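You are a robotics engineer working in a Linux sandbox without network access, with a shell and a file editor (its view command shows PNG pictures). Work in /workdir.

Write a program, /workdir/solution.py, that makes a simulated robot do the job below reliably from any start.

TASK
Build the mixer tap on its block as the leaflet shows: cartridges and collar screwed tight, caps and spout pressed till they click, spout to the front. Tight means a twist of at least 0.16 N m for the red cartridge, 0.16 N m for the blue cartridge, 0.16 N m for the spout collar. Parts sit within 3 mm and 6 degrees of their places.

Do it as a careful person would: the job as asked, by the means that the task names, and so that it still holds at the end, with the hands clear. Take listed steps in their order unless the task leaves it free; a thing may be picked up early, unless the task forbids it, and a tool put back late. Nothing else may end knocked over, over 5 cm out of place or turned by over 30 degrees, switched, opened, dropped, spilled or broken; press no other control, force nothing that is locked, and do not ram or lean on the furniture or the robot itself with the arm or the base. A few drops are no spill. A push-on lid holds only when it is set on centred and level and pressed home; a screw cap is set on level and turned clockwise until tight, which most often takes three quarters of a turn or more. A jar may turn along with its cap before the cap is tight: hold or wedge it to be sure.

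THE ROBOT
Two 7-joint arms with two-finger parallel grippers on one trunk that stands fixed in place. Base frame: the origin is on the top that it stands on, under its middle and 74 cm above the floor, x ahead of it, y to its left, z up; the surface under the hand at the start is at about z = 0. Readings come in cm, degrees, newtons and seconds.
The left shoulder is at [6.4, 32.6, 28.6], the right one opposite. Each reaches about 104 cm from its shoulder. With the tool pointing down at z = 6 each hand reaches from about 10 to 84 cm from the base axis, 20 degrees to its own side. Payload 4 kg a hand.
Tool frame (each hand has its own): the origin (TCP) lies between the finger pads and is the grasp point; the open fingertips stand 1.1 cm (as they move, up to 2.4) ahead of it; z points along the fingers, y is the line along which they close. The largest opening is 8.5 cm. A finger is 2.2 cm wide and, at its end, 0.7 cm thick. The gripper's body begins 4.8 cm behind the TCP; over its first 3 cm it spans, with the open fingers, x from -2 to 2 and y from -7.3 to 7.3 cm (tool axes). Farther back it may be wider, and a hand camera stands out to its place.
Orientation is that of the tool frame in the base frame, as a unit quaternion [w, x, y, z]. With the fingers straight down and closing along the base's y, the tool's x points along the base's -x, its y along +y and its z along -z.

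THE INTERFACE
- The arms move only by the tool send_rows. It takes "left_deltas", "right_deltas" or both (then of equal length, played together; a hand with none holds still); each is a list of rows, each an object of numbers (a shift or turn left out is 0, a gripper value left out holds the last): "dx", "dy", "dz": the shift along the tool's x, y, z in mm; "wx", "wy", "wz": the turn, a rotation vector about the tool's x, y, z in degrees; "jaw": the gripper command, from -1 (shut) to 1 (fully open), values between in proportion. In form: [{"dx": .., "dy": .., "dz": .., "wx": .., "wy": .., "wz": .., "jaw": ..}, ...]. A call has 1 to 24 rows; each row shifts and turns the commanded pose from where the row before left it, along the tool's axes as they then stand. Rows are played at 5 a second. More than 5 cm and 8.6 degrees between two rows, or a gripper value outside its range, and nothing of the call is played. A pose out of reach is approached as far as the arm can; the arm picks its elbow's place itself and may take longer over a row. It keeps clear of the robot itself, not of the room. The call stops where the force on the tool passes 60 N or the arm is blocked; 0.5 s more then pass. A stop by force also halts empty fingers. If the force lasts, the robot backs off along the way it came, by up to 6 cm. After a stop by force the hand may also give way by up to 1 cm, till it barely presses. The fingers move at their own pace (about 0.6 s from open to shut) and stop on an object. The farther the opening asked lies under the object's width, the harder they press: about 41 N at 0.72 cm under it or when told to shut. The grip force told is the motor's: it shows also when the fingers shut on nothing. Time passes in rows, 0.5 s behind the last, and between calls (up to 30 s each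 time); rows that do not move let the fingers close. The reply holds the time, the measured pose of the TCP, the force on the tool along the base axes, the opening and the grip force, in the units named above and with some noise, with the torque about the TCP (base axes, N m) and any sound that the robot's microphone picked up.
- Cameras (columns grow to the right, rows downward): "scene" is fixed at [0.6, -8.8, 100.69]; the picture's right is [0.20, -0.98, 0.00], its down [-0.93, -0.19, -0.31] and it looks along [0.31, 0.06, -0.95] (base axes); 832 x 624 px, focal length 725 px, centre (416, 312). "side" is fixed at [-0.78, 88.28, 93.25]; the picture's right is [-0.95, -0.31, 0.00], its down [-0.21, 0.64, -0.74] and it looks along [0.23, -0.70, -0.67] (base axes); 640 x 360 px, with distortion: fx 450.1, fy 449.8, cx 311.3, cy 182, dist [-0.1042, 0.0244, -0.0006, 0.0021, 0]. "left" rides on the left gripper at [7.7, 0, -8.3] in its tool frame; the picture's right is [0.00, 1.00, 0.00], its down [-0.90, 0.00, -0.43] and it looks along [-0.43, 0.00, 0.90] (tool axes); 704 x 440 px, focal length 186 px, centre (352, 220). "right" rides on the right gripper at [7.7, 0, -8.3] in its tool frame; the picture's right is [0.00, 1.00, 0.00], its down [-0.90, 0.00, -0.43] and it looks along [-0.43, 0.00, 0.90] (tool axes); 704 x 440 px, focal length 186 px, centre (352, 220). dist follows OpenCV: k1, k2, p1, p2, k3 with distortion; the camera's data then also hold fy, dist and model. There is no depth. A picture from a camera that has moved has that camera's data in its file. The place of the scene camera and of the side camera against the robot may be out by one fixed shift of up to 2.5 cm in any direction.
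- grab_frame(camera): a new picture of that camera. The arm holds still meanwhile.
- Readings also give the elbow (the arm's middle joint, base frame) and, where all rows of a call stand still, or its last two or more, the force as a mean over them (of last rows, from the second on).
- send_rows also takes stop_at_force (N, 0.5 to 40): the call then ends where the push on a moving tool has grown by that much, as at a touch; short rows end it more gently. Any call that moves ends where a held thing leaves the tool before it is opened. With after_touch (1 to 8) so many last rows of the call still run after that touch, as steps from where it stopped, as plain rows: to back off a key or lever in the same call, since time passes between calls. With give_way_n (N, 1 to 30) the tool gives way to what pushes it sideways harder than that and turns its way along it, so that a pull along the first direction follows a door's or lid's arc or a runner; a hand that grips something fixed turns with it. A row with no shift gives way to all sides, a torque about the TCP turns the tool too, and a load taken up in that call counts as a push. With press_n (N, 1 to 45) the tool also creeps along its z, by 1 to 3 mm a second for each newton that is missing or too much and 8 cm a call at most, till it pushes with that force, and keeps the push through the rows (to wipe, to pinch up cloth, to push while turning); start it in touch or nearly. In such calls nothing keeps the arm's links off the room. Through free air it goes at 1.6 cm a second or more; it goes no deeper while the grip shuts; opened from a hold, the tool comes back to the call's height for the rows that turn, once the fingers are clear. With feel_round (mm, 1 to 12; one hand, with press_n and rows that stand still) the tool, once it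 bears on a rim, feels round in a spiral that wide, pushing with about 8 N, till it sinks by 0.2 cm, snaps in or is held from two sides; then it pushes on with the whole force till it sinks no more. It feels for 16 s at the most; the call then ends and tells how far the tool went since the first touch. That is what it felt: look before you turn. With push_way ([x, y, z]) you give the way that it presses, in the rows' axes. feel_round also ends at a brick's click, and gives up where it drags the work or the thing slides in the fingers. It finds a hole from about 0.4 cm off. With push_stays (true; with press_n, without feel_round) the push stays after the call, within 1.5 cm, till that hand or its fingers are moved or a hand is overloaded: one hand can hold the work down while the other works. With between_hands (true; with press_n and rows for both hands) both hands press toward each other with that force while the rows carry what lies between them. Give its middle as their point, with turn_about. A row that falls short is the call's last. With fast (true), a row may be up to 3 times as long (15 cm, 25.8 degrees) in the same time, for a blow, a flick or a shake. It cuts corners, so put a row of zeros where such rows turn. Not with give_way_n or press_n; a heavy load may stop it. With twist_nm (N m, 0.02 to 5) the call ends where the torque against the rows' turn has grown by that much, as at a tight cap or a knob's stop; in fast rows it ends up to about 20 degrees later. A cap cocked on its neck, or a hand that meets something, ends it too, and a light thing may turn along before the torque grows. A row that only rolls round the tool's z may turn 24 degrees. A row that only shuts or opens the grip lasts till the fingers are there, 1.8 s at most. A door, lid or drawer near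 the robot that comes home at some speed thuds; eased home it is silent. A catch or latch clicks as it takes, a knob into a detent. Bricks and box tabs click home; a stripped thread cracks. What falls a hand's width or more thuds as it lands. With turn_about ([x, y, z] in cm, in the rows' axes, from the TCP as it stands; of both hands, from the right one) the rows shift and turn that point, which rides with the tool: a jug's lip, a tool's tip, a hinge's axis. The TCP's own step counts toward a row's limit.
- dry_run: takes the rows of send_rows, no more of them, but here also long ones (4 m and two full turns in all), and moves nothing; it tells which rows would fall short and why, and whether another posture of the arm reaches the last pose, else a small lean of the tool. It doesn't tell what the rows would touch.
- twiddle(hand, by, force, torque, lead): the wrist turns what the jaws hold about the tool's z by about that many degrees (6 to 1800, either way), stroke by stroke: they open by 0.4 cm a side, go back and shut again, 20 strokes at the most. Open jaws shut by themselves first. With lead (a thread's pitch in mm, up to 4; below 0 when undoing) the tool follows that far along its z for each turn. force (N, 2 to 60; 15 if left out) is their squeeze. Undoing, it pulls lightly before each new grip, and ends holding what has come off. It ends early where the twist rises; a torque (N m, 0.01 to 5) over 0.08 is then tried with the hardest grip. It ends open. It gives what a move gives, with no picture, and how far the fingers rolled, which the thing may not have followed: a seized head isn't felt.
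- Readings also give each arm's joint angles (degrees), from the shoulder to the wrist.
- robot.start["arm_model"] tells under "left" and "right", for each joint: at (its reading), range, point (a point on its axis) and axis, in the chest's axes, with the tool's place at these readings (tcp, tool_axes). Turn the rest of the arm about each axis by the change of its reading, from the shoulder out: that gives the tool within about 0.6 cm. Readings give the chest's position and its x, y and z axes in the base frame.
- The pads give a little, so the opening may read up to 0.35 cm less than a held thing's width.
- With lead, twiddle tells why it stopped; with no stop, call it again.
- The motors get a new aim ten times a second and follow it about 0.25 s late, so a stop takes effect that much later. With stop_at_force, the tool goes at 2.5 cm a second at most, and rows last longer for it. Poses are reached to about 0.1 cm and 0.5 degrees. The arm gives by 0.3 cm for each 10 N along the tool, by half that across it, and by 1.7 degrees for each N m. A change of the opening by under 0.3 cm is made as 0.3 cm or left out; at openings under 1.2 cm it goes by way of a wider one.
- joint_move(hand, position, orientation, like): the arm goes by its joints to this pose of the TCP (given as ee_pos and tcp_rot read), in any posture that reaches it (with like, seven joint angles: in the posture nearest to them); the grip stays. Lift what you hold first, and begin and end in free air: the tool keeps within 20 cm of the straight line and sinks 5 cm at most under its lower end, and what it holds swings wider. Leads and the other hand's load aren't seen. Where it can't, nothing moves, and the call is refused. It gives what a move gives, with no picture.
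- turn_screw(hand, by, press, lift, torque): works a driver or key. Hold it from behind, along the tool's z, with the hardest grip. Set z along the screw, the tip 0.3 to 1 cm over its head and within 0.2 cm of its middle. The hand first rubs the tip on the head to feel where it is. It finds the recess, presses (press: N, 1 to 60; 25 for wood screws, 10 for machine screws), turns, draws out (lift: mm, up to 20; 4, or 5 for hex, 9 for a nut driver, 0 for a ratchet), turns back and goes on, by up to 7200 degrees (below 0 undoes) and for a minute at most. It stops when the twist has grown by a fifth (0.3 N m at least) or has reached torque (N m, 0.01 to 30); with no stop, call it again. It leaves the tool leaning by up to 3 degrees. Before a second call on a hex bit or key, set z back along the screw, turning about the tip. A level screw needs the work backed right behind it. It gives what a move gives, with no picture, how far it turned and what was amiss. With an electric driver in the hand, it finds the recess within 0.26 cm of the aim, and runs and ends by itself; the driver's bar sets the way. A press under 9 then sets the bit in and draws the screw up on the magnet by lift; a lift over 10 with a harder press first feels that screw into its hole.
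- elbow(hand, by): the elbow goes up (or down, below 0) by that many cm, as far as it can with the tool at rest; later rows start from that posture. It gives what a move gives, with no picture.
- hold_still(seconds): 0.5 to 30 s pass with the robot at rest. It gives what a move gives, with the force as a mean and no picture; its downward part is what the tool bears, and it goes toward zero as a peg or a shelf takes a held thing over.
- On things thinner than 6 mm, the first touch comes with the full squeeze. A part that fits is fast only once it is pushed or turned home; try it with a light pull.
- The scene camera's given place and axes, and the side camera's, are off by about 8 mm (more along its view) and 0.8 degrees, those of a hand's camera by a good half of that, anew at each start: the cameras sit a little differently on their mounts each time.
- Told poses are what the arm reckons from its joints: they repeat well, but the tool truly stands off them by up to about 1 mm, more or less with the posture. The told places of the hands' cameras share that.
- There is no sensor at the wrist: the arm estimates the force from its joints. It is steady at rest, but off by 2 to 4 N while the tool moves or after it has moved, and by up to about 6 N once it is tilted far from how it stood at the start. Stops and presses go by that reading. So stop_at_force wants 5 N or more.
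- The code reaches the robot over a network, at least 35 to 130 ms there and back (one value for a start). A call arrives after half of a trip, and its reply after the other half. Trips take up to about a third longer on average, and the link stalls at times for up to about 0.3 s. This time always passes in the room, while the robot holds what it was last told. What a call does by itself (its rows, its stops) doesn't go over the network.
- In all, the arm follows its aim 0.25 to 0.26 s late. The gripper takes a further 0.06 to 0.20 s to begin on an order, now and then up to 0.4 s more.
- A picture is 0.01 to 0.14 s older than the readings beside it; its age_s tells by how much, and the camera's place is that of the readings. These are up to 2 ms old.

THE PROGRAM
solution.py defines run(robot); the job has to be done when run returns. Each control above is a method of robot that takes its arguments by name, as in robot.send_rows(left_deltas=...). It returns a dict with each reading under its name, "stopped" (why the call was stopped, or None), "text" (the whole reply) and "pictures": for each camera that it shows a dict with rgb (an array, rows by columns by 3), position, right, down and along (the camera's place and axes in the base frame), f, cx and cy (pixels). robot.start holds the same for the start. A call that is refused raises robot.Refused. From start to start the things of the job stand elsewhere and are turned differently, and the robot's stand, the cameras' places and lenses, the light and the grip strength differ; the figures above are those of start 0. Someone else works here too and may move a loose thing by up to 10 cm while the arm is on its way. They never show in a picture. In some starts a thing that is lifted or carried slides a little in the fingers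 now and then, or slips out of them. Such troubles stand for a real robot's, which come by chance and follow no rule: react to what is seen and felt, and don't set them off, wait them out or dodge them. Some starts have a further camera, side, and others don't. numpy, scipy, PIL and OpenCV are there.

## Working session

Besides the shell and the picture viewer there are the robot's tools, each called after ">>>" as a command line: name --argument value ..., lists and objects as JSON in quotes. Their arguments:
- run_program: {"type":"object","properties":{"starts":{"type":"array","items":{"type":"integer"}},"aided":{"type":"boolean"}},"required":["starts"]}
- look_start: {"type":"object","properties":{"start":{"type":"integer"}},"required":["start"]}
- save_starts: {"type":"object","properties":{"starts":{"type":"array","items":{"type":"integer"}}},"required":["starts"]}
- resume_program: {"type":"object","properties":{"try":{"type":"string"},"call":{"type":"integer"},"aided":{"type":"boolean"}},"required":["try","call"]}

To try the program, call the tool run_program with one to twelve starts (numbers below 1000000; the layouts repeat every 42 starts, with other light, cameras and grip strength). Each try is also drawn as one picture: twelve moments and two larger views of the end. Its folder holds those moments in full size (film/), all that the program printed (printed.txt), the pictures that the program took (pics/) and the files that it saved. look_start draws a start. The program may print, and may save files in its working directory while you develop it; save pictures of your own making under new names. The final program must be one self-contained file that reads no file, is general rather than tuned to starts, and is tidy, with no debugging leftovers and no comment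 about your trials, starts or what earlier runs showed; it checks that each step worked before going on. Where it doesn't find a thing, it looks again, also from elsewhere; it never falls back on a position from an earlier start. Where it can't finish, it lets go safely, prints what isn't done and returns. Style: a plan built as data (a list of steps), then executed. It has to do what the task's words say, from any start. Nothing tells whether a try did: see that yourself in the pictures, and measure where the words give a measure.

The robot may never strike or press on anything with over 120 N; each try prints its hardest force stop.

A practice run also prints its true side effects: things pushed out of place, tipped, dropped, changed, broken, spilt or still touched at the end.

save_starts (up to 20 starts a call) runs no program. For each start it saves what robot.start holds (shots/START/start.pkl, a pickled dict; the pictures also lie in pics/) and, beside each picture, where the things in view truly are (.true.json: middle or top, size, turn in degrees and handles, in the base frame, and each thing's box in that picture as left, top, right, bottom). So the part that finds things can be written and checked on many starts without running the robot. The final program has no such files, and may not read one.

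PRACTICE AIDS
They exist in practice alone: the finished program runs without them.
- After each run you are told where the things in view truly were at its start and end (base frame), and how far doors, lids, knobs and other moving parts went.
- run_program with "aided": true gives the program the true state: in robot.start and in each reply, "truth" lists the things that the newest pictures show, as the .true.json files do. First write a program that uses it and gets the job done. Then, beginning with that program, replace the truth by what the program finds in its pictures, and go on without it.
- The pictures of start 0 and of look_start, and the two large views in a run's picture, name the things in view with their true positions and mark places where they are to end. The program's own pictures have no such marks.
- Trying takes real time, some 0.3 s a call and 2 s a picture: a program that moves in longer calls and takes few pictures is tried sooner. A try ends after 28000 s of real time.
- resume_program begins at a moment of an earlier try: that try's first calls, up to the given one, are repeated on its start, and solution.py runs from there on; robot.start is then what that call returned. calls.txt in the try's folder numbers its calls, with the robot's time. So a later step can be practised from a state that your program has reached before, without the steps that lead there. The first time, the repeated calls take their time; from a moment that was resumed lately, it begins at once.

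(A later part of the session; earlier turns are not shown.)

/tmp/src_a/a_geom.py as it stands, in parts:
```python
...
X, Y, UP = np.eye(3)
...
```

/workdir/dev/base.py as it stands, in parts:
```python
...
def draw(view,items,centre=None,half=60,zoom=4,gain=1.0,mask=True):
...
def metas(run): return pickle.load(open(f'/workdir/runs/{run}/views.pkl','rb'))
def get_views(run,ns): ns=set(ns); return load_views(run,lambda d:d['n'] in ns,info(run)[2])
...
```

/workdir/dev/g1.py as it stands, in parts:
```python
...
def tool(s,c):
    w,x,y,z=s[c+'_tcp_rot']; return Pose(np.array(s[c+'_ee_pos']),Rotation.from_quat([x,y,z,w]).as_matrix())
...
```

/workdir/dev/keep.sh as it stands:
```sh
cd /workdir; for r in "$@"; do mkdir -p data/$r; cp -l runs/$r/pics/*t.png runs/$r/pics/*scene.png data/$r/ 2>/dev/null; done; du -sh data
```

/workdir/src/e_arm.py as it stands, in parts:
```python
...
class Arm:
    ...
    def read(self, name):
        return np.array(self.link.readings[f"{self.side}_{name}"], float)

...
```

```bash
cd /workdir && sh dev/keep.sh 042_start32 && cat > dev/e32.py <<'E'
exec(open('/workdir/dev/base.py').read())
run='042_start32'
M=[d for d in metas(run) if d['tag']=='A']
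V=get_views(run,[d['n'] for d in M])
ims=[]
for v in V[:6]:
    c=v.tool.p-13.2*UP
    ims.append(draw(v,[],c,(45,35),5,mask=False))
cv2.imwrite('/tmp/a.png',np.vstack([np.hstack(ims[:3]),np.hstack(ims[3:])]))
E
python3 dev/e32.py; cat dev/res.py | head -40; cat dev/mkres.py | head -40; cat dev/sp.py; grep -n "take spout\|^spout" runs/042_start32/log.txt
```

```text
3.8G	data

import base64
_S=pickle.loads(base64.b64decode(b'gASVqDAAAAAAAAB9lCiMCzA0MV9zdGFydDI2lH2UKIwEbWF0c5RdlCiMFm51bXB5Ll9jb3JlLm11bHRpYXJyYXmUjAxfcmVjb25zdHJ1Y3SUk5SMBW51bXB5lIwHbmRhcnJheZSTlEsAhZRDAWKUh5RSlChLAUsDhZRoCIwFZHR5cGWUk5SMAmY4lImIh5RSlChLA4wBPJROTk5K/////0r/////SwB0lGKJQxgdaMhvRghCQPAazh+ctjBAAAAAAAAAAACUdJRiaAdoCksAhZRoDIeUUpQoSwFLA0sDhpRoFIlDSKifMRHZuO8/tNRaLmvVwD8AAAAAAAAAALTUWi5r1cC/qJ8xEdm47z8AAAAAAAAAAAAAAAAAAAAAAAAAAAAAAAAAAAAAAADwP5R0lGKGlGgHaApLAIWUaAyHlFKUKEsBSwOFlGgUiUMYGwnTVlcAPUAFk7i1jRJEwAAAAAAAAAAAlHSUYmgHaApLAIWUaAyHlFKUKEsBSwNLA4aUaBSJQ0g9qm7y3eTvP6juQU+I0bQ/AAAAAAAAAACp7kFPiNG0vz6qbvLd5O8/AAAAAAAAAAAAAAAAAAAAAAAAAAAAAAAAAAAAAAAA8D+UdJRihpRljAVibG9ja5RoB2gKSwCFlGgMh5RSlChLAUsDhZRoFIlDGOedScjrcD9A0eXSMbvkKcAAAAAAAAAAAJR0lGJoB2gKSwCFlGgMh5RSlChLAUsDSwOGlGgUiUNIqFMznYfS7z8/7YNPae+6vwAAAAAAAAAAP+2DT2nvuj+oUzOdh9LvPwAAAAAAAAAAAAAAAAAAAAAAAAAAAAAAAAAAAAAAAPA/lHSUYoaUjAZtb3VudHOUfZQojARsZWZ0lGgHaApLAIWUaAyHlFKUKEsBSwOFlGgUiUMYg5/H5OgN0r9Z+yOGtHfiv+FRrsgIwus/lHSUYmgHaApLAIWUaAyHlFKUKEsBSwNLA4aUaBSJQ0ivoLa8of/vP+hu7T+t8kS/FuntWZdfg7/e5Zt1l1RFP8ocjvf9/+8/a5KVB7AqVD9CYueBLF+DP6MKroNIRFS/fNi0k6D/7z+UdJRihpSMBXJpZ2h0lGgHaApLAIWUaAyHlFKUKEsBSwOFlGgUiUMYKGNbqIWS3D9ble/vKpLEP/t01XLsTNE/lHSUYmgHaApLAIWUaAyHlFKUKEsBSwNLA4aUaBSJQ0jA4RZs/v/vPweQP3pYRDc/K037hMM8Uz+lDGX3di83v77xxLD+/+8/5aLIzxleUb8T2MTSVj5Tv8uW5+1aXFE/7W1KYP3/7z+UdJRihpR1jAVzcG91dJRoB2gKSwCFlGgMh5RSlChLAUsDhZRoFIlDGN3dUlvf60NA4mFusTF8R8AAAAAAAADwP5R0lGJoB2gKSwCFlGgMh5RSlChLAUsDSwOGlGgUiUNIppiSCFHl77/RoW3pRKW0vwAAAAAAAAAA06Ft6USltD+mmJIIUeXvvwAAAAAAAAAAAAAAAAAAAAAAAAAAAAAAAAAAAAAAAPA/lHSUYoaUjANrZXmUjARsZWZ0lGgHaApLAIWUaAyHlFKUKEsBSwOFlGgRjAJmOJSJiIeUUpQoSwNoFU5OTkr/////Sv////9LAHSUYolDGOxRuB6Faz9A7FG4HoXrKcCF61G4HoUrQJR0lGKGlIwEY2FsbJRNxwOMBGRvbmWUSw+MB2xlYWZsZXSUaAdoCksAhZRoDIeUUpQoSwFLA4WUaBGMAmY4lImIh5RSlChLA2gVTk5OSv////9K/////0sAdJRiiUMYruR4x5FQTUCpkdMexjQywNwvrqhj1ipAlHSUYmgHaApLAIWUaAyHlFKUKEsBSwNLA4aUaH2JQ0haIvddaUnhPyFW9M/HScA/UtozSIme6r9CLNvrDL6xv1Ey6SNnve8/y8um9iRSuz/cL66oY9bqPwAAAAAAAAAAHXdw165t4T+UdJRihp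SMBW1vZGVslH2UKIwEbGVmdJR9lCiMAmF0lF2UKEfANoAAAAAAAEdAHoUeuFHrhUfARaPXCj1wpEdAVsrhR64Ue0dAFPXCj1wo9kdAVM9cKPXCj0dAY9rhR64Ue2WMBXJhbmdllF2UKF2UKEfAZeAAAAAAAEdAZeAAAAAAAGVdlChHwF+AAAAAAABHQF+AAAAAAABlXZQoR8Bl4AAAAAAAR0Bl4AAAAAAAZV2UKEdAAAAAAAAAAEdAYiAAAAAAAGVdlChHwGXgAAAAAABHQGXgAAAAAABlXZQoR8BdQAAAAAAAR0BdQAAAAAAAZV2UKEfAZeAAAAAAAEdAZeAAAAAAAGVljAVwb2ludJRdlChdlChHQBgAAAAAAABHQECAAAAAAABHwCmo9cKPXCllXZQoR0AXKPXCj1wpR0BAwAAAAAAARwAAAAAAAAAAZV2UKEdAIEKPXCj1w0dAQZR64UeuFEdANNwo9cKPXGVdlChHQCT64UeuFHtHQEHQo9cKPXFHQEThR64UeuFlXZQoR0A9lHrhR64UR0A7keuFHrhSR0BDseuFHrhSZV2UKEdAQ7Cj1wo9cUdAN8KPXCj1w0dAQxMzMzMzM2VdlChHQEOx64UeuFJHQDe64UeuFHtHQDVmZmZmZmZlZYwEYXhpc5RdlChdlChHAAAAAAAAAABHAAAAAAAAAABHv/AAAAAAAABlXZQoR7/YfigkC3gDRz/tkJa7mMfjRwAAAAAAAAAAZV2UKEc/v2lEZzgdfkc/qgJ1JUYKpkc/77cXWOIZZWVdlChHP9ZZSvTw2EVHP+3X2/SH/LlHv7dSVGCqZMNlXZQoRz/tpD/lyR0VR7/W7mMfigkDR7+97SiM5wOwZV2UKEc/1xW1c+qzaEc/7ditq59Vm0e/Ojbi6xxDLWVdlChHP0OpKjBVMmFHv0bwBo24usdHv/AAAAAAAABlZYwGc2xpZGVzlF2UKImJiYmJiYlljAN0Y3CUXZQoR0BDseuFHrhSR0A3uFHrhR64R0AczMzMzMzNZYwJdG9vbF9heGVzlF2UKF2UKEe/8AAAAAAAAEe/M6kqMFUyYUe/Q6kqMFUyYWVdlChHvzOpKjBVMmFHP/AAAAAAAABHv0bwBo24usdlXZQoRz9DqSowVTJhR79G8AaNuLrHR7/wAAAAAAAAZWV1jAVyaWdodJR9lChojF2UKEfABOFHrhR64UdAM3XCj1wo9kfAQ2UeuFHrhUdAVi1wo9cKPUdAKNcKPXCj10dAUw4UeuFHrkdAYc1wo9cKPWVojl2UKF2UKEfAZeAAAAAAAEdAZeAAAAAAAGVdlChHwF+AAAAAAABHQF+AAAAAAABlXZQoR8Bl4AAAAAAAR0Bl4AAAAAAAZV2UKEdAAAAAAAAAAEdAYiAAAAAAAGVdlChHwGXgAAAAAABHQGXgAAAAAABlXZQoR8BdQAAAAAAAR0BdQAAAAAAAZV2UKEfAZeAAAAAAAEdAZeAAAAAAAGVlaJddlChdlChHQBgAAAAAAABHwECAAAAAAABHwCmo9cKPXCllXZQoR0AX64UeuFHsR8BAxR64UeuFRwAAAAAAAAAAZV2UKEdAKeZmZmZmZkfAQT64UeuFH0dAM9cKPXCj12VdlChHQDOZmZmZmZpHwEEmZmZmZmZHQEPnrhR64UhlXZQoR0BBpR64UeuFR8A1czMzMzMzR0BBfCj1wo9cZV2UKEdARbhR64UeuEfALlcKPXCj10dAQDmZmZmZmmVdlChHQEW3Cj1wo9dHwC5R64UeuFJHQC9mZmZmZmZlZWigXZQoXZQoRwAAAAAAAAAARwAAAAAAAAAARz/wAAAAAAAAZV2UKEc/p1jiGWUr1Ec/7/fO2RaHK0cAAAAAAAAAAGVdlChHv9VOO801qFhHP48hLXcxj8VHv+4sPJ7sv7FlXZQoR7/hvnbItDlYRz/px3mmtQsPRz/Ktq59Vmz0ZV2UKEe/6KPXCj1wpEe/4vAGjbi6x0c/zoPkJa7mMmVdlChHv+OANG3F1jlHP+lfb9If8uVHvxo24uscQy1lXZQoRz8aNuLrHEMtRz8qNuLrHEMtRz/wAAAAAAAAZWVoqV2UKImJiYmJiYllaKtdlChHQEW3Cj1wo9dHwC5R64UeuFJHP/gAAAAAAABlaK1dlChdlChHv/AAAAAAAABHP0BiTdLxqfxHPxo24uscQy1lXZQoRz9AYk3S8an8Rz/wAAAAAAAAR78qNuLrHEMtZV2UKEe/Gjbi6xxDLUe/Kjbi6xxDLUe/8AAAAAAAAGVldXV1jAswNDFfc3RhcnQyOZR9lCiMBG1hdHOUXZQoaAdoCksAhZRoDIeUUpQoSwFLA4WUaBGMAmY4lImIh5RSlChLA2gVTk5OSv////9K/////0sAdJ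RiiUMYMVVhxrycQUC5hT7EaUo0QAAAAAAAAAAAlHSUYmgHaApLAIWUaAyHlFKUKEsBSwNLA4aUaN2JQ0geFeQFwv7vP+TTJ7XL1JG/AAAAAAAAAADk0ye1y9SRPx4V5AXC/u8/AAAAAAAAAAAAAAAAAAAAAAAAAAAAAAAAAAAAAAAA8D+UdJRihpRoB2gKSwCFlGgMh5RSlChLAUsDhZRo3YlDGPChTEA/WkNAq4s1b4NCQ8AAAAAAAAAAAJR0lGJoB2gKSwCFlGgMh5RSlChLAUsDSwOGlGjdiUNIP8agy0P67z8i7q/ZvCejvwAAAAAAAAAAIu6v2bwnoz8/xqDLQ/rvPwAAAAAAAAAAAAAAAAAAAAAAAAAAAAAAAAAAAAAAAPA/lHSUYoaUZYwFYmxvY2uUaAdoCksAhZRoDIeUUpQoSwFLA4WUaN2JQxhM3iHdMctAQCx1MsKdMCTAAAAAAAAAAACUdJRiaAdoCksAhZRoDIeUUpQoSwFLA0sDhpRo3YlDSMNVJR41zsA/V8X+PRa57z8AAAAAAAAAAFfF/j0Wue+/w1UlHjXOwD8AAAAAAAAAAAAAAAAAAAAAAAAAAAAAAAAAAAAAAADwP5R0lGKGlIwGbW91bnRzlH2UKIwEbGVmdJRoB2gKSwCFlGgMh5RSlChLAUsDhZRo3YlDGEFoxsY5n9s/VFYCfWzQy78uVQiYnerEv5R0lGJoB2gKSwCFlGgMh5RSlChLAUsDSwOGlGjdiUNIGevNi/v/7z+NTc/I+URdP5n/JPxY1lC/lYQIohdGXb/1RiaV/P/vP/9IMAu36zC/E6T47GfUUD8daDX0ggoxP1xjnNL+/+8/lHSUYoaUjAVyaWdodJRoB2gKSwCFlGgMh5RSlChLAUsDhZRo3YlDGHtZUHPMXqA/HgGULqcq0D8HtoysxP/Sv5R0lGJoB2gKSwCFlGgMh5RSlChLAUsDSwOGlGjdiUNISNRYQb7/7z8Xfk6zHMpvv06p/iJoRXw/Q/RDw/PJbz8Hp7E18P/vP7QLTDJ1oPk+SOgHpXNFfL8kuyg/PavDPhJnlgvO/+8/lHSUYoaUdYwFc3BvdXSUaAdoCksAhZRoDIeUUpQoSwFLA4WUaN2JQxhCLR7KoidJQI+8Ul/jFEbAAAAAAAAA8D+UdJRiaAdoCksAhZRoDIeUUpQoSwFLA0sDhpRo3YlDSJbgZ05G+e+//95DSA2+pD8AAAAAAAAAAP3eQ0gNvqS/luBnTkb5778AAAAAAAAAAAAAAAAAAAAAAAAAAAAAAAAAAAAAAADwP5R0lGKGlGhnjARsZWZ0lGgHaApLAIWUaAyHlFKUKEsBSwOFlGgRjAJmOJSJiIeUUpQoSwNoFU5OTkr/////Sv////9LAHSUYolDGB+F61G4vkBASOF6FK5HJMDD9Shcj0IrQJR0lGKGlGh0TRADaHVLD2h2aAdoCksAhZRoDIeUUpQoSwFLA4WUaH2JQxiyJqnj4axPQOblsr1BJh3A3C+uqGPWKkCUdJRiaAdoCksAhZRoDIeUUpQoSwFLA0sDhpRofYlDSG7hSiN2beE/U41sJidohL9uR8ZXDNbqv5fa+SKOOnY/3Cw345f/7z8HKtTiVx2Bv9wvrqhj1uo/AAAAAAAAAAAdd3DXrm3hP5R0lGKGlGiIfZQojARsZWZ0lH2UKIwCYXSUXZQoR0BFtcKPXCj2R0AqPXCj1wo9R0BKeFHrhR64R0BYEzMzMzMzR8AluFHrhR64R0BS964UeuFIR8BlFHrhR64UZYwFcmFuZ2WUXZQoXZQoR8Bl4AAAAAAAR0Bl4AAAAAAAZV2UKEfAX4AAAAAAAEdAX4AAAAAAAGVdlChHwGXgAAAAAABHQGXgAAAAAABlXZQoR0AAAAAAAAAAR0BiIAAAAAAAZV2UKEfAZeAAAAAAAEdAZeAAAAAAAGVdlChHwF1AAAAAAABHQF1AAAAAAABlXZQoR8Bl4AAAAAAAR0Bl4AAAAAAAZWWMBXBvaW50lF2UKF2UKEdAGAAAAAAAAEdAQIAAAAAAAEfAKaj1wo9cKWVdlChHQBl64UeuFHtHQECx64UeuFJHAAAAAAAAAABlXZQoR0Akij1wo9cKR0A+keuFHrhSR0A0fXCj1wo9ZV2UKEdAK64UeuFHrkdAOquFHrhR7EdARG9cKPXCj2VdlChHQEDgAAAAAABHQD4PXCj1wo9HQEHYUeuFHrhlXZQoR0BF6j1wo9cKR0BACj1wo9cKR0BAj1wo9cKPZV2UKEdARe4UeuFHrkdAQAUeuFHrhUdAMF64UeuFH2VljARheGlzlF2UKF2UKEcAAAAAAAAAAEcAAAAAAAAAAEe/8AAAAAAAAGVdlChHP+X/Lkjopx5HP+c92X9itq5HAA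AAAAAAAABlXZQoRz/FGCqZML4OR7/D987ZFocrRz/vKjBVMmF8ZV2UKEe/wznA6+36REc/7xnOB19v0kc/xy5I6Kcd52VdlChHP+5s9B8hLXdHP8iaAnUlRgtHv88UEgW8AaNlXZQoR7/JaHKwIMScRz/vXPqs2eg+R79b2lEZzgdfZV2UKEc/W9pRGc4HX0e/VUyYXwb2lEe/8AAAAAAAAGVljAZzbGlkZXOUXZQoiYmJiYmJiWWMA3RjcJRdlChHQEXwo9cKPXFHQEACj1wo9cNHQAFcKPXCj1xljAl0b29sX2F4ZXOUXZQoXZQoR7/wAAAAAAAAR79aNuLrHEMtR79b2lEZzgdfZV2UKEe/Wjbi6xxDLUc/8AAAAAAAAEe/VvAGjbi6x2VdlChHP1vaURnOB19Hv1VMmF8G9pRHv/AAAAAAAABlZXWMBXJpZ2h0lH2UKGpLAQAAXZQoRz+uuFHrhR64R0Ayh64UeuFIR8BCUKPXCj1xR0BUmPXCj1wpR0AmBR64UeuFR0BUqj1wo9cKR0Bh6euFHrhSZWpNAQAAXZQoXZQoR8Bl4AAAAAAAR0Bl4AAAAAAAZV2UKEfAX4AAAAAAAEdAX4AAAAAAAGVdlChHwGXgAAAAAABHQGXgAAAAAABlXZQoR0AAAAAAAAAAR0BiIAAAAAAAZV2UKEfAZeAAAAAAAEdAZeAAAAAAAGVdlChHwF1AAAAAAABHQF1AAAAAAABlXZQoR8Bl4AAAAAAAR0Bl4AAAAAAAZWVqVgEAAF2UKF2UKEdAGAAAAAAAAEfAQIAAAAAAAEfAKaj1wo9cKWVdlChHQBgAAAAAAABHwEDFHrhR64VHAAAAAAAAAABlXZQoR0ApYUeuFHrhR8BBFcKPXCj2R0Az8zMzMzMzZV2UKEdAMwKPXCj1w0fAQNMzMzMzM0dARAKPXCj1w2VdlChHQEGdcKPXCj1HwDTKPXCj1wpHQEK+uFHrhR9lXZQoR0BF0zMzMzMzR8AtBR64UeuFR0BCEeuFHrhSZV2UKEdARdMzMzMzM0fALPrhR64Ue0dAM2ZmZmZmZmVlal8BAABdlChdlChHAAAAAAAAAABHAAAAAAAAAABHP/AAAAAAAABlXZQoR79SBbwBo24vRz/wAAAAAAAARwAAAAAAAAAAZV2UKEe/1FbVz6rNn0e/Ojbi6xxDLUe/7lenhsImgWVdlChHv+IhllK9PDZHP+mpKjBVMmFHP8hE0BOpKjBlXZQoR7/pdY4hllK9R7/i9B8hLXcyRz/ASBbwBo25ZV2UKEe/4xtxdY4hlkc/6aufVZs9CEc/Gjbi6xxDLWVdlChHvzOpKjBVMmFHvzo24uscQy1HP/AAAAAAAABlZWpoAQAAXZQoiYmJiYmJiWVqagEAAF2UKEdARdMzMzMzM0fALPXCj1wo9kdAFMKPXCj1w2VqbAEAAF2UKF2UKEe/8AAAAAAAAEc/QGJN0vGp/Ee/M6kqMFUyYWVdlChHP0BiTdLxqfxHP/AAAAAAAABHPzo24uscQy1lXZQoRz8zqSowVTJhRz86NuLrHEMtR7/wAAAAAAAAZWV1dXWMCzA0MV9zdGFydDMxlH2UKIwEbWF0c5RdlChoB2gKSwCFlGgMh5RSlChLAUsDhZRoEYwCZjiUiYiHlFKUKEsDaBVOTk5K/////0r/////SwB0lGKJQxiqixstB0o/QPXKNcydIjBAAAAAAAAAAACUdJRiaAdoCksAhZRoDIeUUpQoSwFLA0sDhpRqnAEAAIlDSGE5rtRc4O8/tGDRFCR6tr8AAAAAAAAAALVg0RQkerY/YTmu1Fzg7z8AAAAAAAAAAAAAAAAAAAAAAAAAAAAAAAAAAAAAAADwP5R0lGKGlGgHaApLAIWUaAyHlFKUKEsBSwOFlGqcAQAAiUMYShpXwrgeQkCvDL6EFlJFwAAAAAAAAAAAlHSUYmgHaApLAIWUaAyHlFKUKEsBSwNLA4aUapwBAACJQ0itxAEzGOLvP0l2IgS52rW/AAAAAAAAAABIdiIEudq1P67EATMY4u8/AAAAAAAAAAAAAAAAAAAAAAAAAAAAAAAAAAAAAAAA8D+UdJRihpRljAVibG9ja5RoB2gKSwCFlGgMh5RSlChLAUsDhZRqnAEAAIlDGK9dz/C2pDVAfbsBLa3xLcAAAAAAAAAAAJR0lGJoB2gKSwCFlGgMh5RSlChLAUsDSwOGlGqcAQAAiUNIP3rgiz6y778FwthQDJjBvwAAAAAAAAAABcLYUAyYwT8/euCLPrLvvwAAAAAAAAAAAAAAAAAAAAAAAAAAAAAAAAAAAAAAAPA/lHSUYoaUjAZtb3VudHOUfZQojAVyaWdodJRoB2gKSwCFlGgMh5RSlChLAUsDhZRqnAEAAIlDGE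KkRPc3Cru/bovZkhIIt7+F9pmoen6kP5R0lGJoB2gKSwCFlGgMh5RSlChLAUsDSwOGlGqcAQAAiUNIRmCvCd7/7z/d0Fz5R61RP6vxDU5U43Y/3/DNSN2YUb/LLkT9/f/vP3LrS6cOpEy//1XWAVDkdr8SiCfWl3FMPy+VFXXe/+8/lHSUYoaUjARsZWZ0lGgHaApLAIWUaAyHlFKUKEsBSwOFlGqcAQAAiUMY+5ExoiK4tz+/mCic7pzGPxsH2d4u1b6/lHSUYmgHaApLAIWUaAyHlFKUKEsBSwNLA4aUapwBAACJQ0jug8Lq///vP/WEGEktxzC/LJxbAmaNHr9T6SqK4rwwP8pnUTbj/+8/jFV7H6Zvdb/az8mDNOcePxLfuxOeb3U/Kn0uROP/7z+UdJRihpR1jAVzcG91dJRoB2gKSwCFlGgMh5RSlChLAUsDhZRqnAEAAIlDGIgAjutWFEhA2S64CI/QR8AAAAAAAADwP5R0lGJoB2gKSwCFlGgMh5RSlChLAUsDSwOGlGqcAQAAiUNIN29Qicnb77+OIC9pUAu4PwAAAAAAAAAAjiAvaVALuL84b1CJydvvvwAAAAAAAAAAAAAAAAAAAAAAAAAAAAAAAAAAAAAAAPA/lHSUYoaUaGeMBGxlZnSUaAdoCksAhZRoDIeUUpQoSwFLA4WUaBGMAmY4lImIh5RSlChLA2gVTk5OSv////9K/////0sAdJRiiUMY7FG4HoWrNUAK16NwPQouwAAAAAAAgCtAlHSUYoaUaHRNkQNodUsPaHZoB2gKSwCFlGgMh5RSlChLAUsDhZRofYlDGLCGNth72U1APNNvnUzlHsDcL66oY9YqQJR0lGJoB2gKSwCFlGgMh5RSlChLAUsDSwOGlGh9iUNI86V1ZplO4T9HIe3PcCq+v/4vGEaGpuq/yc6WUPFtsD8TrG2D7cbvP0U0r22VTLm/3C+uqGPW6j8AAAAAAAAAAB13cNeubeE/lHSUYoaUaIh9lCiMBGxlZnSUfZQojAJhdJRdlChHQGB1HrhR64VHwESqPXCj1wpHQFEHrhR64UhHQFguFHrhR65HQEMzMzMzMzNHQFi8KPXCj1xHQF1OFHrhR65ljAVyYW5nZZRdlChdlChHwGXgAAAAAABHQGXgAAAAAABlXZQoR8BfgAAAAAAAR0BfgAAAAAAAZV2UKEfAZeAAAAAAAEdAZeAAAAAAAGVdlChHQAAAAAAAAABHQGIgAAAAAABlXZQoR8Bl4AAAAAAAR0Bl4AAAAAAAZV2UKEfAXUAAAAAAAEdAXUAAAAAAAGVdlChHwGXgAAAAAABHQGXgAAAAAABlZYwFcG9pbnSUXZQoXZQoR0AYAAAAAAAAR0BAgAAAAAAAR8ApqPXCj1wpZV2UKEdAGZmZmZmZmkdAQFHrhR64UkcAAAAAAAAAAGVdlChHQDAcKPXCj1xHQEVMzMzMzM1HQC+ZmZmZmZplXZQoR0A43rhR64UfR0BKZmZmZmZmR0A//XCj1wo9ZV2UKEdAQOo9cKPXCkdAQSo9cKPXCkdAQdHrhR64UmVdlChHQENOFHrhR65HQDkFHrhR64VHQEKmZmZmZmZlXZQoR0BDThR64UeuR0A5AAAAAAAAR0A0j1wo9cKPZWWMBGF4aXOUXZQoXZQoRwAAAAAAAAAARwAAAAAAAAAAR7/wAAAAAAAAZV2UKEc/5+g+QlruY0e/5UU47zTWoUcAAAAAAAAAAGVdlChHP9wW8AaNuLtHP9+SOinHeadHP+gIMSbpeNVlXZQoRz/nuy/sVtXQRz/RdzGPxQSBR7/jnA6+36RAZV2UKEc/3PQfIS13Mke/7BiTdLxqf0c/xAgxJul41WVdlChHP+xx3mmtQsRHP91TJhfBvaVHP019v0h/y5JlXZQoRz9VTJhfBvaUR79DqSowVTJhR7/wAAAAAAAAZWWMBnNsaWRlc5RdlCiJiYmJiYmJZYwDdGNwlF2UKEdAQ1Cj1wo9cUdAOP1wo9cKPUdAGWZmZmZmZmWMCXRvb2xfYXhlc5RdlChdlChHv/AAAAAAAABHv0o24uscQy1Hv1VMmF8G9pRlXZQoR79KNuLrHEMtRz/wAAAAAAAAR79DqSowVTJhZV2UKEc/VUyYXwb2lEe/Q6kqMFUyYUe/8AAAAAAAAGVldYwFcmlnaHSUfZQoagoCAABdlChHv+vXCj1wo9dHQDc1wo9cKPZHwEVCj1wo9cNHQFVszMzMzM1HQC+o9cKPXClHQFNR64UeuFJHQGEj1wo9cKRlagwCAABdlChdlChHwGXgAAAAAABHQGXgAAAAAABlXZQoR8BfgAAAAAAAR0BfgAAAAAAAZV2UKEfAZeAAAAAAAEdAZeAAAAAAAGVdlChHQAAAAAAAAA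BHQGIgAAAAAABlXZQoR8Bl4AAAAAAAR0Bl4AAAAAAAZV2UKEfAXUAAAAAAAEdAXUAAAAAAAGVdlChHwGXgAAAAAABHQGXgAAAAAABlZWoVAgAAXZQoXZQoR0AYAAAAAAAAR8BAgAAAAAAAR8ApqPXCj1wpZV2UKEdAF/XCj1wo9kfAQMUeuFHrhUcAAAAAAAAAAGVdlChHQCyKPXCj1wpHwEEmZmZmZmZHQDNXCj1wo9dlXZQoR0A2K4UeuFHsR8BA+ZmZmZmaR0BDa4UeuFHsZV2UKEdAQlhR64UeuEfAM6ZmZmZmZkdAQTR64UeuFGVdlChHQEYgAAAAAABHwCk4UeuFHrhHQEAKPXCj1wplXZQoR0BGHXCj1wo9R8ApMzMzMzMzR0AuqPXCj1wpZWVqHgIAAF2UKF2UKEcAAAAAAAAAAEcAAAAAAAAAAEc/8AAAAAAAAGVdlChHP47sv7FbVz9HP+//Lkjopx5HAAAAAAAAAABlXZQoR7/ZN0vGp++eRz94k3S8an76R7/taURnOB1+ZV2UKEe/44RNATqSo0c/5+KCQLeANEc/0QsPJ7sv7GVdlChHv+bi6xxDLKVHv+U47zTWoWJHP8w/5ckdFORlXZQoR7/lwb2lEZzgRz/ndzGPxQSBRz8qNuLrHEMtZV2UKEc/Q6kqMFUyYUc/Kjbi6xxDLUc/8AAAAAAAAGVlaicCAABdlCiJiYmJiYmJZWopAgAAXZQoR0BGHXCj1wo9R8ApOFHrhR64Rz/yFHrhR64UZWorAgAAXZQoXZQoR7/wAAAAAAAARz9KNuLrHEMtRz9DqSowVTJhZV2UKEc/Sjbi6xxDLUc/8AAAAAAAAEe/Kjbi6xxDLWVdlChHv0OpKjBVMmFHvyo24uscQy1Hv/AAAAAAAABlZXV1dYwLMDQxX3N0YXJ0MzKUfZQojARtYXRzlF2UKGgHaApLAIWUaAyHlFKUKEsBSwOFlGgRjAJmOJSJiIeUUpQoSwNoFU5OTkr/////Sv////9LAHSUYolDGPhqaCLiXkJA8KAm7EwcMUAAAAAAAAAAAJR0lGJoB2gKSwCFlGgMh5RSlChLAUsDSwOGlGpbAgAAiUNIdFB3bWH/7z85qGfxQy+JPwAAAAAAAAAAOqhn8UMvib90UHdtYf/vPwAAAAAAAAAAAAAAAAAAAAAAAAAAAAAAAAAAAAAAAPA/lHSUYoaUaAdoCksAhZRoDIeUUpQoSwFLA4WUalsCAACJQxg5DLnNwEZBQGsQEeDRMEXAAAAAAAAAAACUdJRiaAdoCksAhZRoDIeUUpQoSwFLA0sDhpRqWwIAAIlDSLZ//SLj+O8/d22CoMZUpT8AAAAAAAAAAHptgqDGVKW/uH/9IuP47z8AAAAAAAAAAAAAAAAAAAAAAAAAAAAAAAAAAAAAAADwP5R0lGKGlGWMBWJsb2NrlGgHaApLAIWUaAyHlFKUKEsBSwOFlGpbAgAAiUMYsgiX5dtCO0BwVweAO8cswAAAAAAAAAAAlHSUYmgHaApLAIWUaAyHlFKUKEsBSwNLA4aUalsCAACJQ0j7XXlylWXlP9ruLudhy+e/AAAAAAAAAADa7i7nYcvnP/tdeXKVZeU/AAAAAAAAAAAAAAAAAAAAAAAAAAAAAAAAAAAAAAAA8D+UdJRihpSMBm1vdW50c5R9lCiMBGxlZnSUaAdoCksAhZRoDIeUUpQoSwFLA4WUalsCAACJQxgpBNKLW3y3PxsW0YY5NtM/iWaCpO0qwb+UdJRiaAdoCksAhZRoDIeUUpQoSwFLA0sDhpRqWwIAAIlDSMTSUN9//+8/RY2xyC1dej+VrulslWeCP32NJF6bhXq/tnjc78D/7z9fywrtHHtxP5PZYzkKWYK/nfbh89q3cb9xtUs3mP/vP5R0lGKGlIwFcmlnaHSUaAdoCksAhZRoDIeUUpQoSwFLA4WUalsCAACJQxiNf5/rUkbOP8OjsTUQMtI/7H/OYfzi6b+UdJRiaAdoCksAhZRoDIeUUpQoSwFLA0sDhpRqWwIAAIlDSNwnIz/e/+8/N9LEwfPqdT+nFPAoZOVev9P1UE+q4XW/UjC/Msv/7z+tJ7paryFzP23lDMcFTl8/MwIm9woXc79tiBxl5f/vP5R0lGKGlHWMBXNwb3V0lGgHaApLAIWUaAyHlFKUKEsBSwOFlGpbAgAAiUMYxDpRwardRkDRfQzotXZIwAAAAAAAAPA/lHSUYmgHaApLAIWUaAyHlFKUKEsBSwNLA4aUalsCAACJQ0guXFj8bPnvv6b4K/MWgqS/AAAAAAAAAACm+CvzFoKkPy9cWPxs+e+/AAAAAAAAAAAAAAAAAAAAAAAAAAAAAAAAAAAAAAAA8D+UdJRihpRoZ4wEbGVmdJRoB2gKSw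CFlGgMh5RSlChLAUsDhZRoEYwCZjiUiYiHlFKUKEsDaBVOTk5K/////0r/////SwB0lGKJQxiPwvUoXE87QMP1KFyPwizAMzMzMzMzK0CUdJRihpRodE0rA2h1Sw9odmgHaApLAIWUaAyHlFKUKEsBSwOFlGh9iUMYNEMdCb0ET0CSzhSfTn0rwNwvrqhj1ipAlHSUYmgHaApLAIWUaAyHlFKUKEsBSwNLA4aUaH2JQ0ie2SIzR2nhP2OIBfLTvqY/KL8nPpvP6r+8r4vCrcaYv2x9qI/p9+8/7mBMNG8Toz/cL66oY9bqPwAAAAAAAAAAHXdw165t4T+UdJRihpRoiH2UKIwEbGVmdJR9lCiMAmF0lF2UKEfANoAAAAAAAEdAOTCj1wo9cUfASYFHrhR64UdAVS9cKPXCj0dAM6PXCj1wpEdAU9cKPXCj10dAYtBR64UeuGWMBXJhbmdllF2UKF2UKEfAZeAAAAAAAEdAZeAAAAAAAGVdlChHwF+AAAAAAABHQF+AAAAAAABlXZQoR8Bl4AAAAAAAR0Bl4AAAAAAAZV2UKEdAAAAAAAAAAEdAYiAAAAAAAGVdlChHwGXgAAAAAABHQGXgAAAAAABlXZQoR8BdQAAAAAAAR0BdQAAAAAAAZV2UKEfAZeAAAAAAAEdAZeAAAAAAAGVljAVwb2ludJRdlChdlChHQBgAAAAAAABHQECAAAAAAABHwCmo9cKPXCllXZQoR0AXKPXCj1wpR0BAwAAAAAAARwAAAAAAAAAAZV2UKEdAK6PXCj1wpEdAQsFHrhR64UdAMwo9cKPXCmVdlChHQDXXCj1wo9dHQEQzMzMzMzNHQEMlHrhR64VlXZQoR0BDtcKPXCj2R0A9x64UeuFIR0BBVcKPXCj2ZV2UKEdASD1wo9cKPUdAOKZmZmZmZkdAQFwo9cKPXGVdlChHQEg9cKPXCj1HQDieuFHrhR9HQC/1wo9cKPZlZYwEYXhpc5RdlChdlChHAAAAAAAAAABHAAAAAAAAAABHv/AAAAAAAABlXZQoR7/YfIS13MY/Rz/tkJa7mMfjRwAAAAAAAAAAZV2UKEc/2SvTw2ETQEc/xNnoPkJa7kc/7PTw2ETQFGVdlChHP9otDlYEGJNHP+s2eg+QlrxHv9UtdzGPxQVlXZQoRz/rZFocrAgxR7/e7L+xW1c/R7/HhsImgJ1JZV2UKEc/33S8an7520c/695prULDyke/QGJN0vGp/GVdlChHP0BiTdLxqfxHv019v0h/y5JHv/AAAAAAAABlZYwGc2xpZGVzlF2UKImJiYmJiYlljAN0Y3CUXZQoR0BIPrhR64UfR0A4nCj1wo9cRz/8UeuFHrhSZYwJdG9vbF9heGVzlF2UKF2UKEe/8AAAAAAAAEe/Sjbi6xxDLUe/QGJN0vGp/GVdlChHv0o24uscQy1HP/AAAAAAAABHv019v0h/y5JlXZQoRz9AYk3S8an8R79Nfb9If8uSR7/wAAAAAAAAZWV1jAVyaWdodJR9lChqyQIAAF2UKEfANd64UeuFH0dAQCZmZmZmZkfATthR64UeuEdAVGR64UeuFEdAPF64UeuFH0dAVKcKPXCj10dAYY4UeuFHrmVqywIAAF2UKF2UKEfAZeAAAAAAAEdAZeAAAAAAAGVdlChHwF+AAAAAAABHQF+AAAAAAABlXZQoR8Bl4AAAAAAAR0Bl4AAAAAAAZV2UKEdAAAAAAAAAAEdAYiAAAAAAAGVdlChHwGXgAAAAAABHQGXgAAAAAABlXZQoR8BdQAAAAAAAR0BdQAAAAAAAZV2UKEfAZeAAAAAAAEdAZeAAAAAAAGVlatQCAABdlChdlChHQBgAAAAAAABHwECAAAAAAABHwCmo9cKPXCllXZQoR0AXMzMzMzMzR8BAwAAAAAAARwAAAAAAAAAAZV2UKEdAMAAAAAAAAEfAQyPXCj1wpEdAMco9cKPXCmVdlChHQDoZmZmZmZpHwEUBR64UeuFHQEHvXCj1wo9lXZQoR0BE3Cj1wo9cR8A8Y9cKPXCkR0BAwo9cKPXDZV2UKEdASOeuFHrhSEfANbCj1wo9cUdAQBcKPXCj12VdlChHQEjrhR64UexHwDWrhR64UexHQC7cKPXCj1xlZWrdAgAAXZQoXZQoRwAAAAAAAAAARwAAAAAAAAAARz/wAAAAAAAAZV2UKEc/19cKPXCj10c/7bItDlYEGUcAAAAAAAAAAGVdlChHv9+801qFh5RHP8l8G9pRGc5Hv+sL4N7SiM5lXZQoR7/gcd5prULERz/m9B8hLXcyRz/eHKwIMSbpZV2UKEe/6Huy/sVtXUe/5DRtxdY4hkc/wDr7fpD/l2VdlChHv+RfBvaURnRHP+itq59Vmz1Hv019v0h/y5JlXZ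QoR79gYk3S8an8R79AYk3S8an8Rz/wAAAAAAAAZWVq5gIAAF2UKImJiYmJiYllaugCAABdlChHQEjuFHrhR65HwDWo9cKPXClHP/OuFHrhR65lauoCAABdlChdlChHv/AAAAAAAABHPzOpKjBVMmFHv2BiTdLxqfxlXZQoRz8zqSowVTJhRz/wAAAAAAAARz9AYk3S8an8ZV2UKEc/YGJN0vGp/Ec/QGJN0vGp/Ee/8AAAAAAAAGVldXV1dS4='))
def resumed(robot):
    I=min(_S.values(),key=lambda I:norm(np.array(robot.start[I['key'][0]+'_ee_pos'])-I['key'][1])); base_calls(I['call']); robot.start['arm_model']=I['model']
    b=Bench(robot); LINK[0]=b.link; b.mats=[Pose(*m) for m in I['mats']]; b.block=Pose(*I['block']); b.leaflet=Slab((16.0,21.6),-6.0,0.0,Pose(*I['leaflet']))
    b.working=[a for a in b.arms if a.side in I['mounts']]
    for a in b.working: a.mount,a.block=Pose(*I['mounts'][a.side]),b.block
    b.extras=[replace(HOLDER,frame=b.mats[1]@offset(*HOLDER_PLACE)),*(placed([c],m)[0] for c,m in zip(CUPS,b.mats))]
    b.parts=[Part(SPOUT,Pose(*I['spout']),1.5)]+[Part(s.kind,s.place(a,0,s.home),fitted=True) for s in PLAN[:I['done']]]
    pickle.dump(I,open('info.pkl','wb'))
    return b
# usage: mkres.py run:call:steps_done ...  -> dev/res.py (rebuilds the bench for resume_program)
exec(open('/workdir/dev/ev.py').read())
import base64,re
S={}
for a in sys.argv[1:]:
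    run,call,done=a.split(':'); b=bench_for(run,[]); I=pickle.load(open(f'/workdir/runs/{run}/info.pkl','rb')); i=int(run.split('start')[1])
    d=[d for d in metas(run) if d['n']<=int(call)][-1]; I['key']=(d['cam'],d['tool'][0])
    I.update(call=int(call),done=int(done),leaflet=(b.leaflet.frame.p,b.leaflet.frame.R),model=pickle.load(open(f'/workdir/shots/{i}/start.pkl','rb'))['arm_model']); S[run]=I
open('/workdir/dev/res.py','w').write(f'''
import base64
_S=pickle.loads(base64.b64decode({base64.b64encode(pickle.dumps(S))!r}))
def resumed(robot):
    I=min(_S.values(),key=lambda I:norm(np.array(robot.start[I['key'][0]+'_ee_pos'])-I['key'][1])); base_calls(I['call']); robot.start['arm_model']=I['model']
    b=Bench(robot); LINK[0]=b.link; b.mats=[Pose(*m) for m in I['mats']]; b.block=Pose(*I['block']); b.leaflet=Slab((16.0,21.6),-6.0,0.0,Pose(*I['leaflet']))
    b.working=[a for a in b.arms if a.side in I['mounts']]
    for a in b.working: a.mount,a.block=Pose(*I['mounts'][a.side]),b.block
    b.extras=[replace(HOLDER,frame=b.mats[1]@offset(*HOLDER_PLACE)),*(placed([c],m)[0] for c,m in zip(CUPS,b.mats))]
    b.parts=[Part(SPOUT,Pose(*I['spout']),1.5)]+[Part(s.kind,s.place(a,0,s.home),fitted=True) for s in PLAN[:I['done']]]
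    pickle.dump(I,open('info.pkl','wb'))
    return b
''')
import sys,re,glob
for f in sorted(glob.glob('/workdir/runs/0*/log.txt')):
    run=f.split('/')[-2]
    if not any(run.startswith(a) for a in sys.argv[1:]): continue
    s=open(f).read(); i=s.find('STEP spout spout')
    if i<0: continue
    out=''; last=''
    for l in s[i:].splitlines():
        m=re.match(r'(\d+) [lr] \w+ +(\{.*?\})? ?t \S+ \[(.*?)\] F \[(.*?)\] Tz \S+ o (\S+) (\d+)(.*)',l)
        if l.startswith('take spout'): out+=' TAKE'+re.search(r'tilt (\d+) tool (\d+)',l).expand(r'(\1,\2)')
        elif 'lined up' in l: out+=f' g{g} LINED'
        elif 'lowered' in l: out+=' low'+l.split()[2]
        elif 'TROUBLE' in l: out+=' !!'+l.split(':')[1][10:32]
        elif m:
            z=float(m[3].split(',')[2]); g=m[6]; o=m[2] or ''
            if 'feel_round' in o: out+=f' R{z:.1f}'
            elif 'press_n' in o: out+=f" P{float(m[4].split(',')[2]):.0f}@{z:.1f}"
            elif "force': 7" in o and "force': 7" not in last and 'LINED' in out: out+=f' {z:.1f}'
            if 'click' in m[7]: out+=' CLICK'
            last=o
    print(run[1:].replace('_start','_'),out[:330])
11:spout [ 45.74 -48.9    1.  ] 0.0 179.8 1.39
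12:take spout right [ 45.74 -48.9    9.55] tilt 0 tool 0 hold [ 0.    0.   13.14] cost 0.2 | true None
16:825 pic take spout 886_right.png
```

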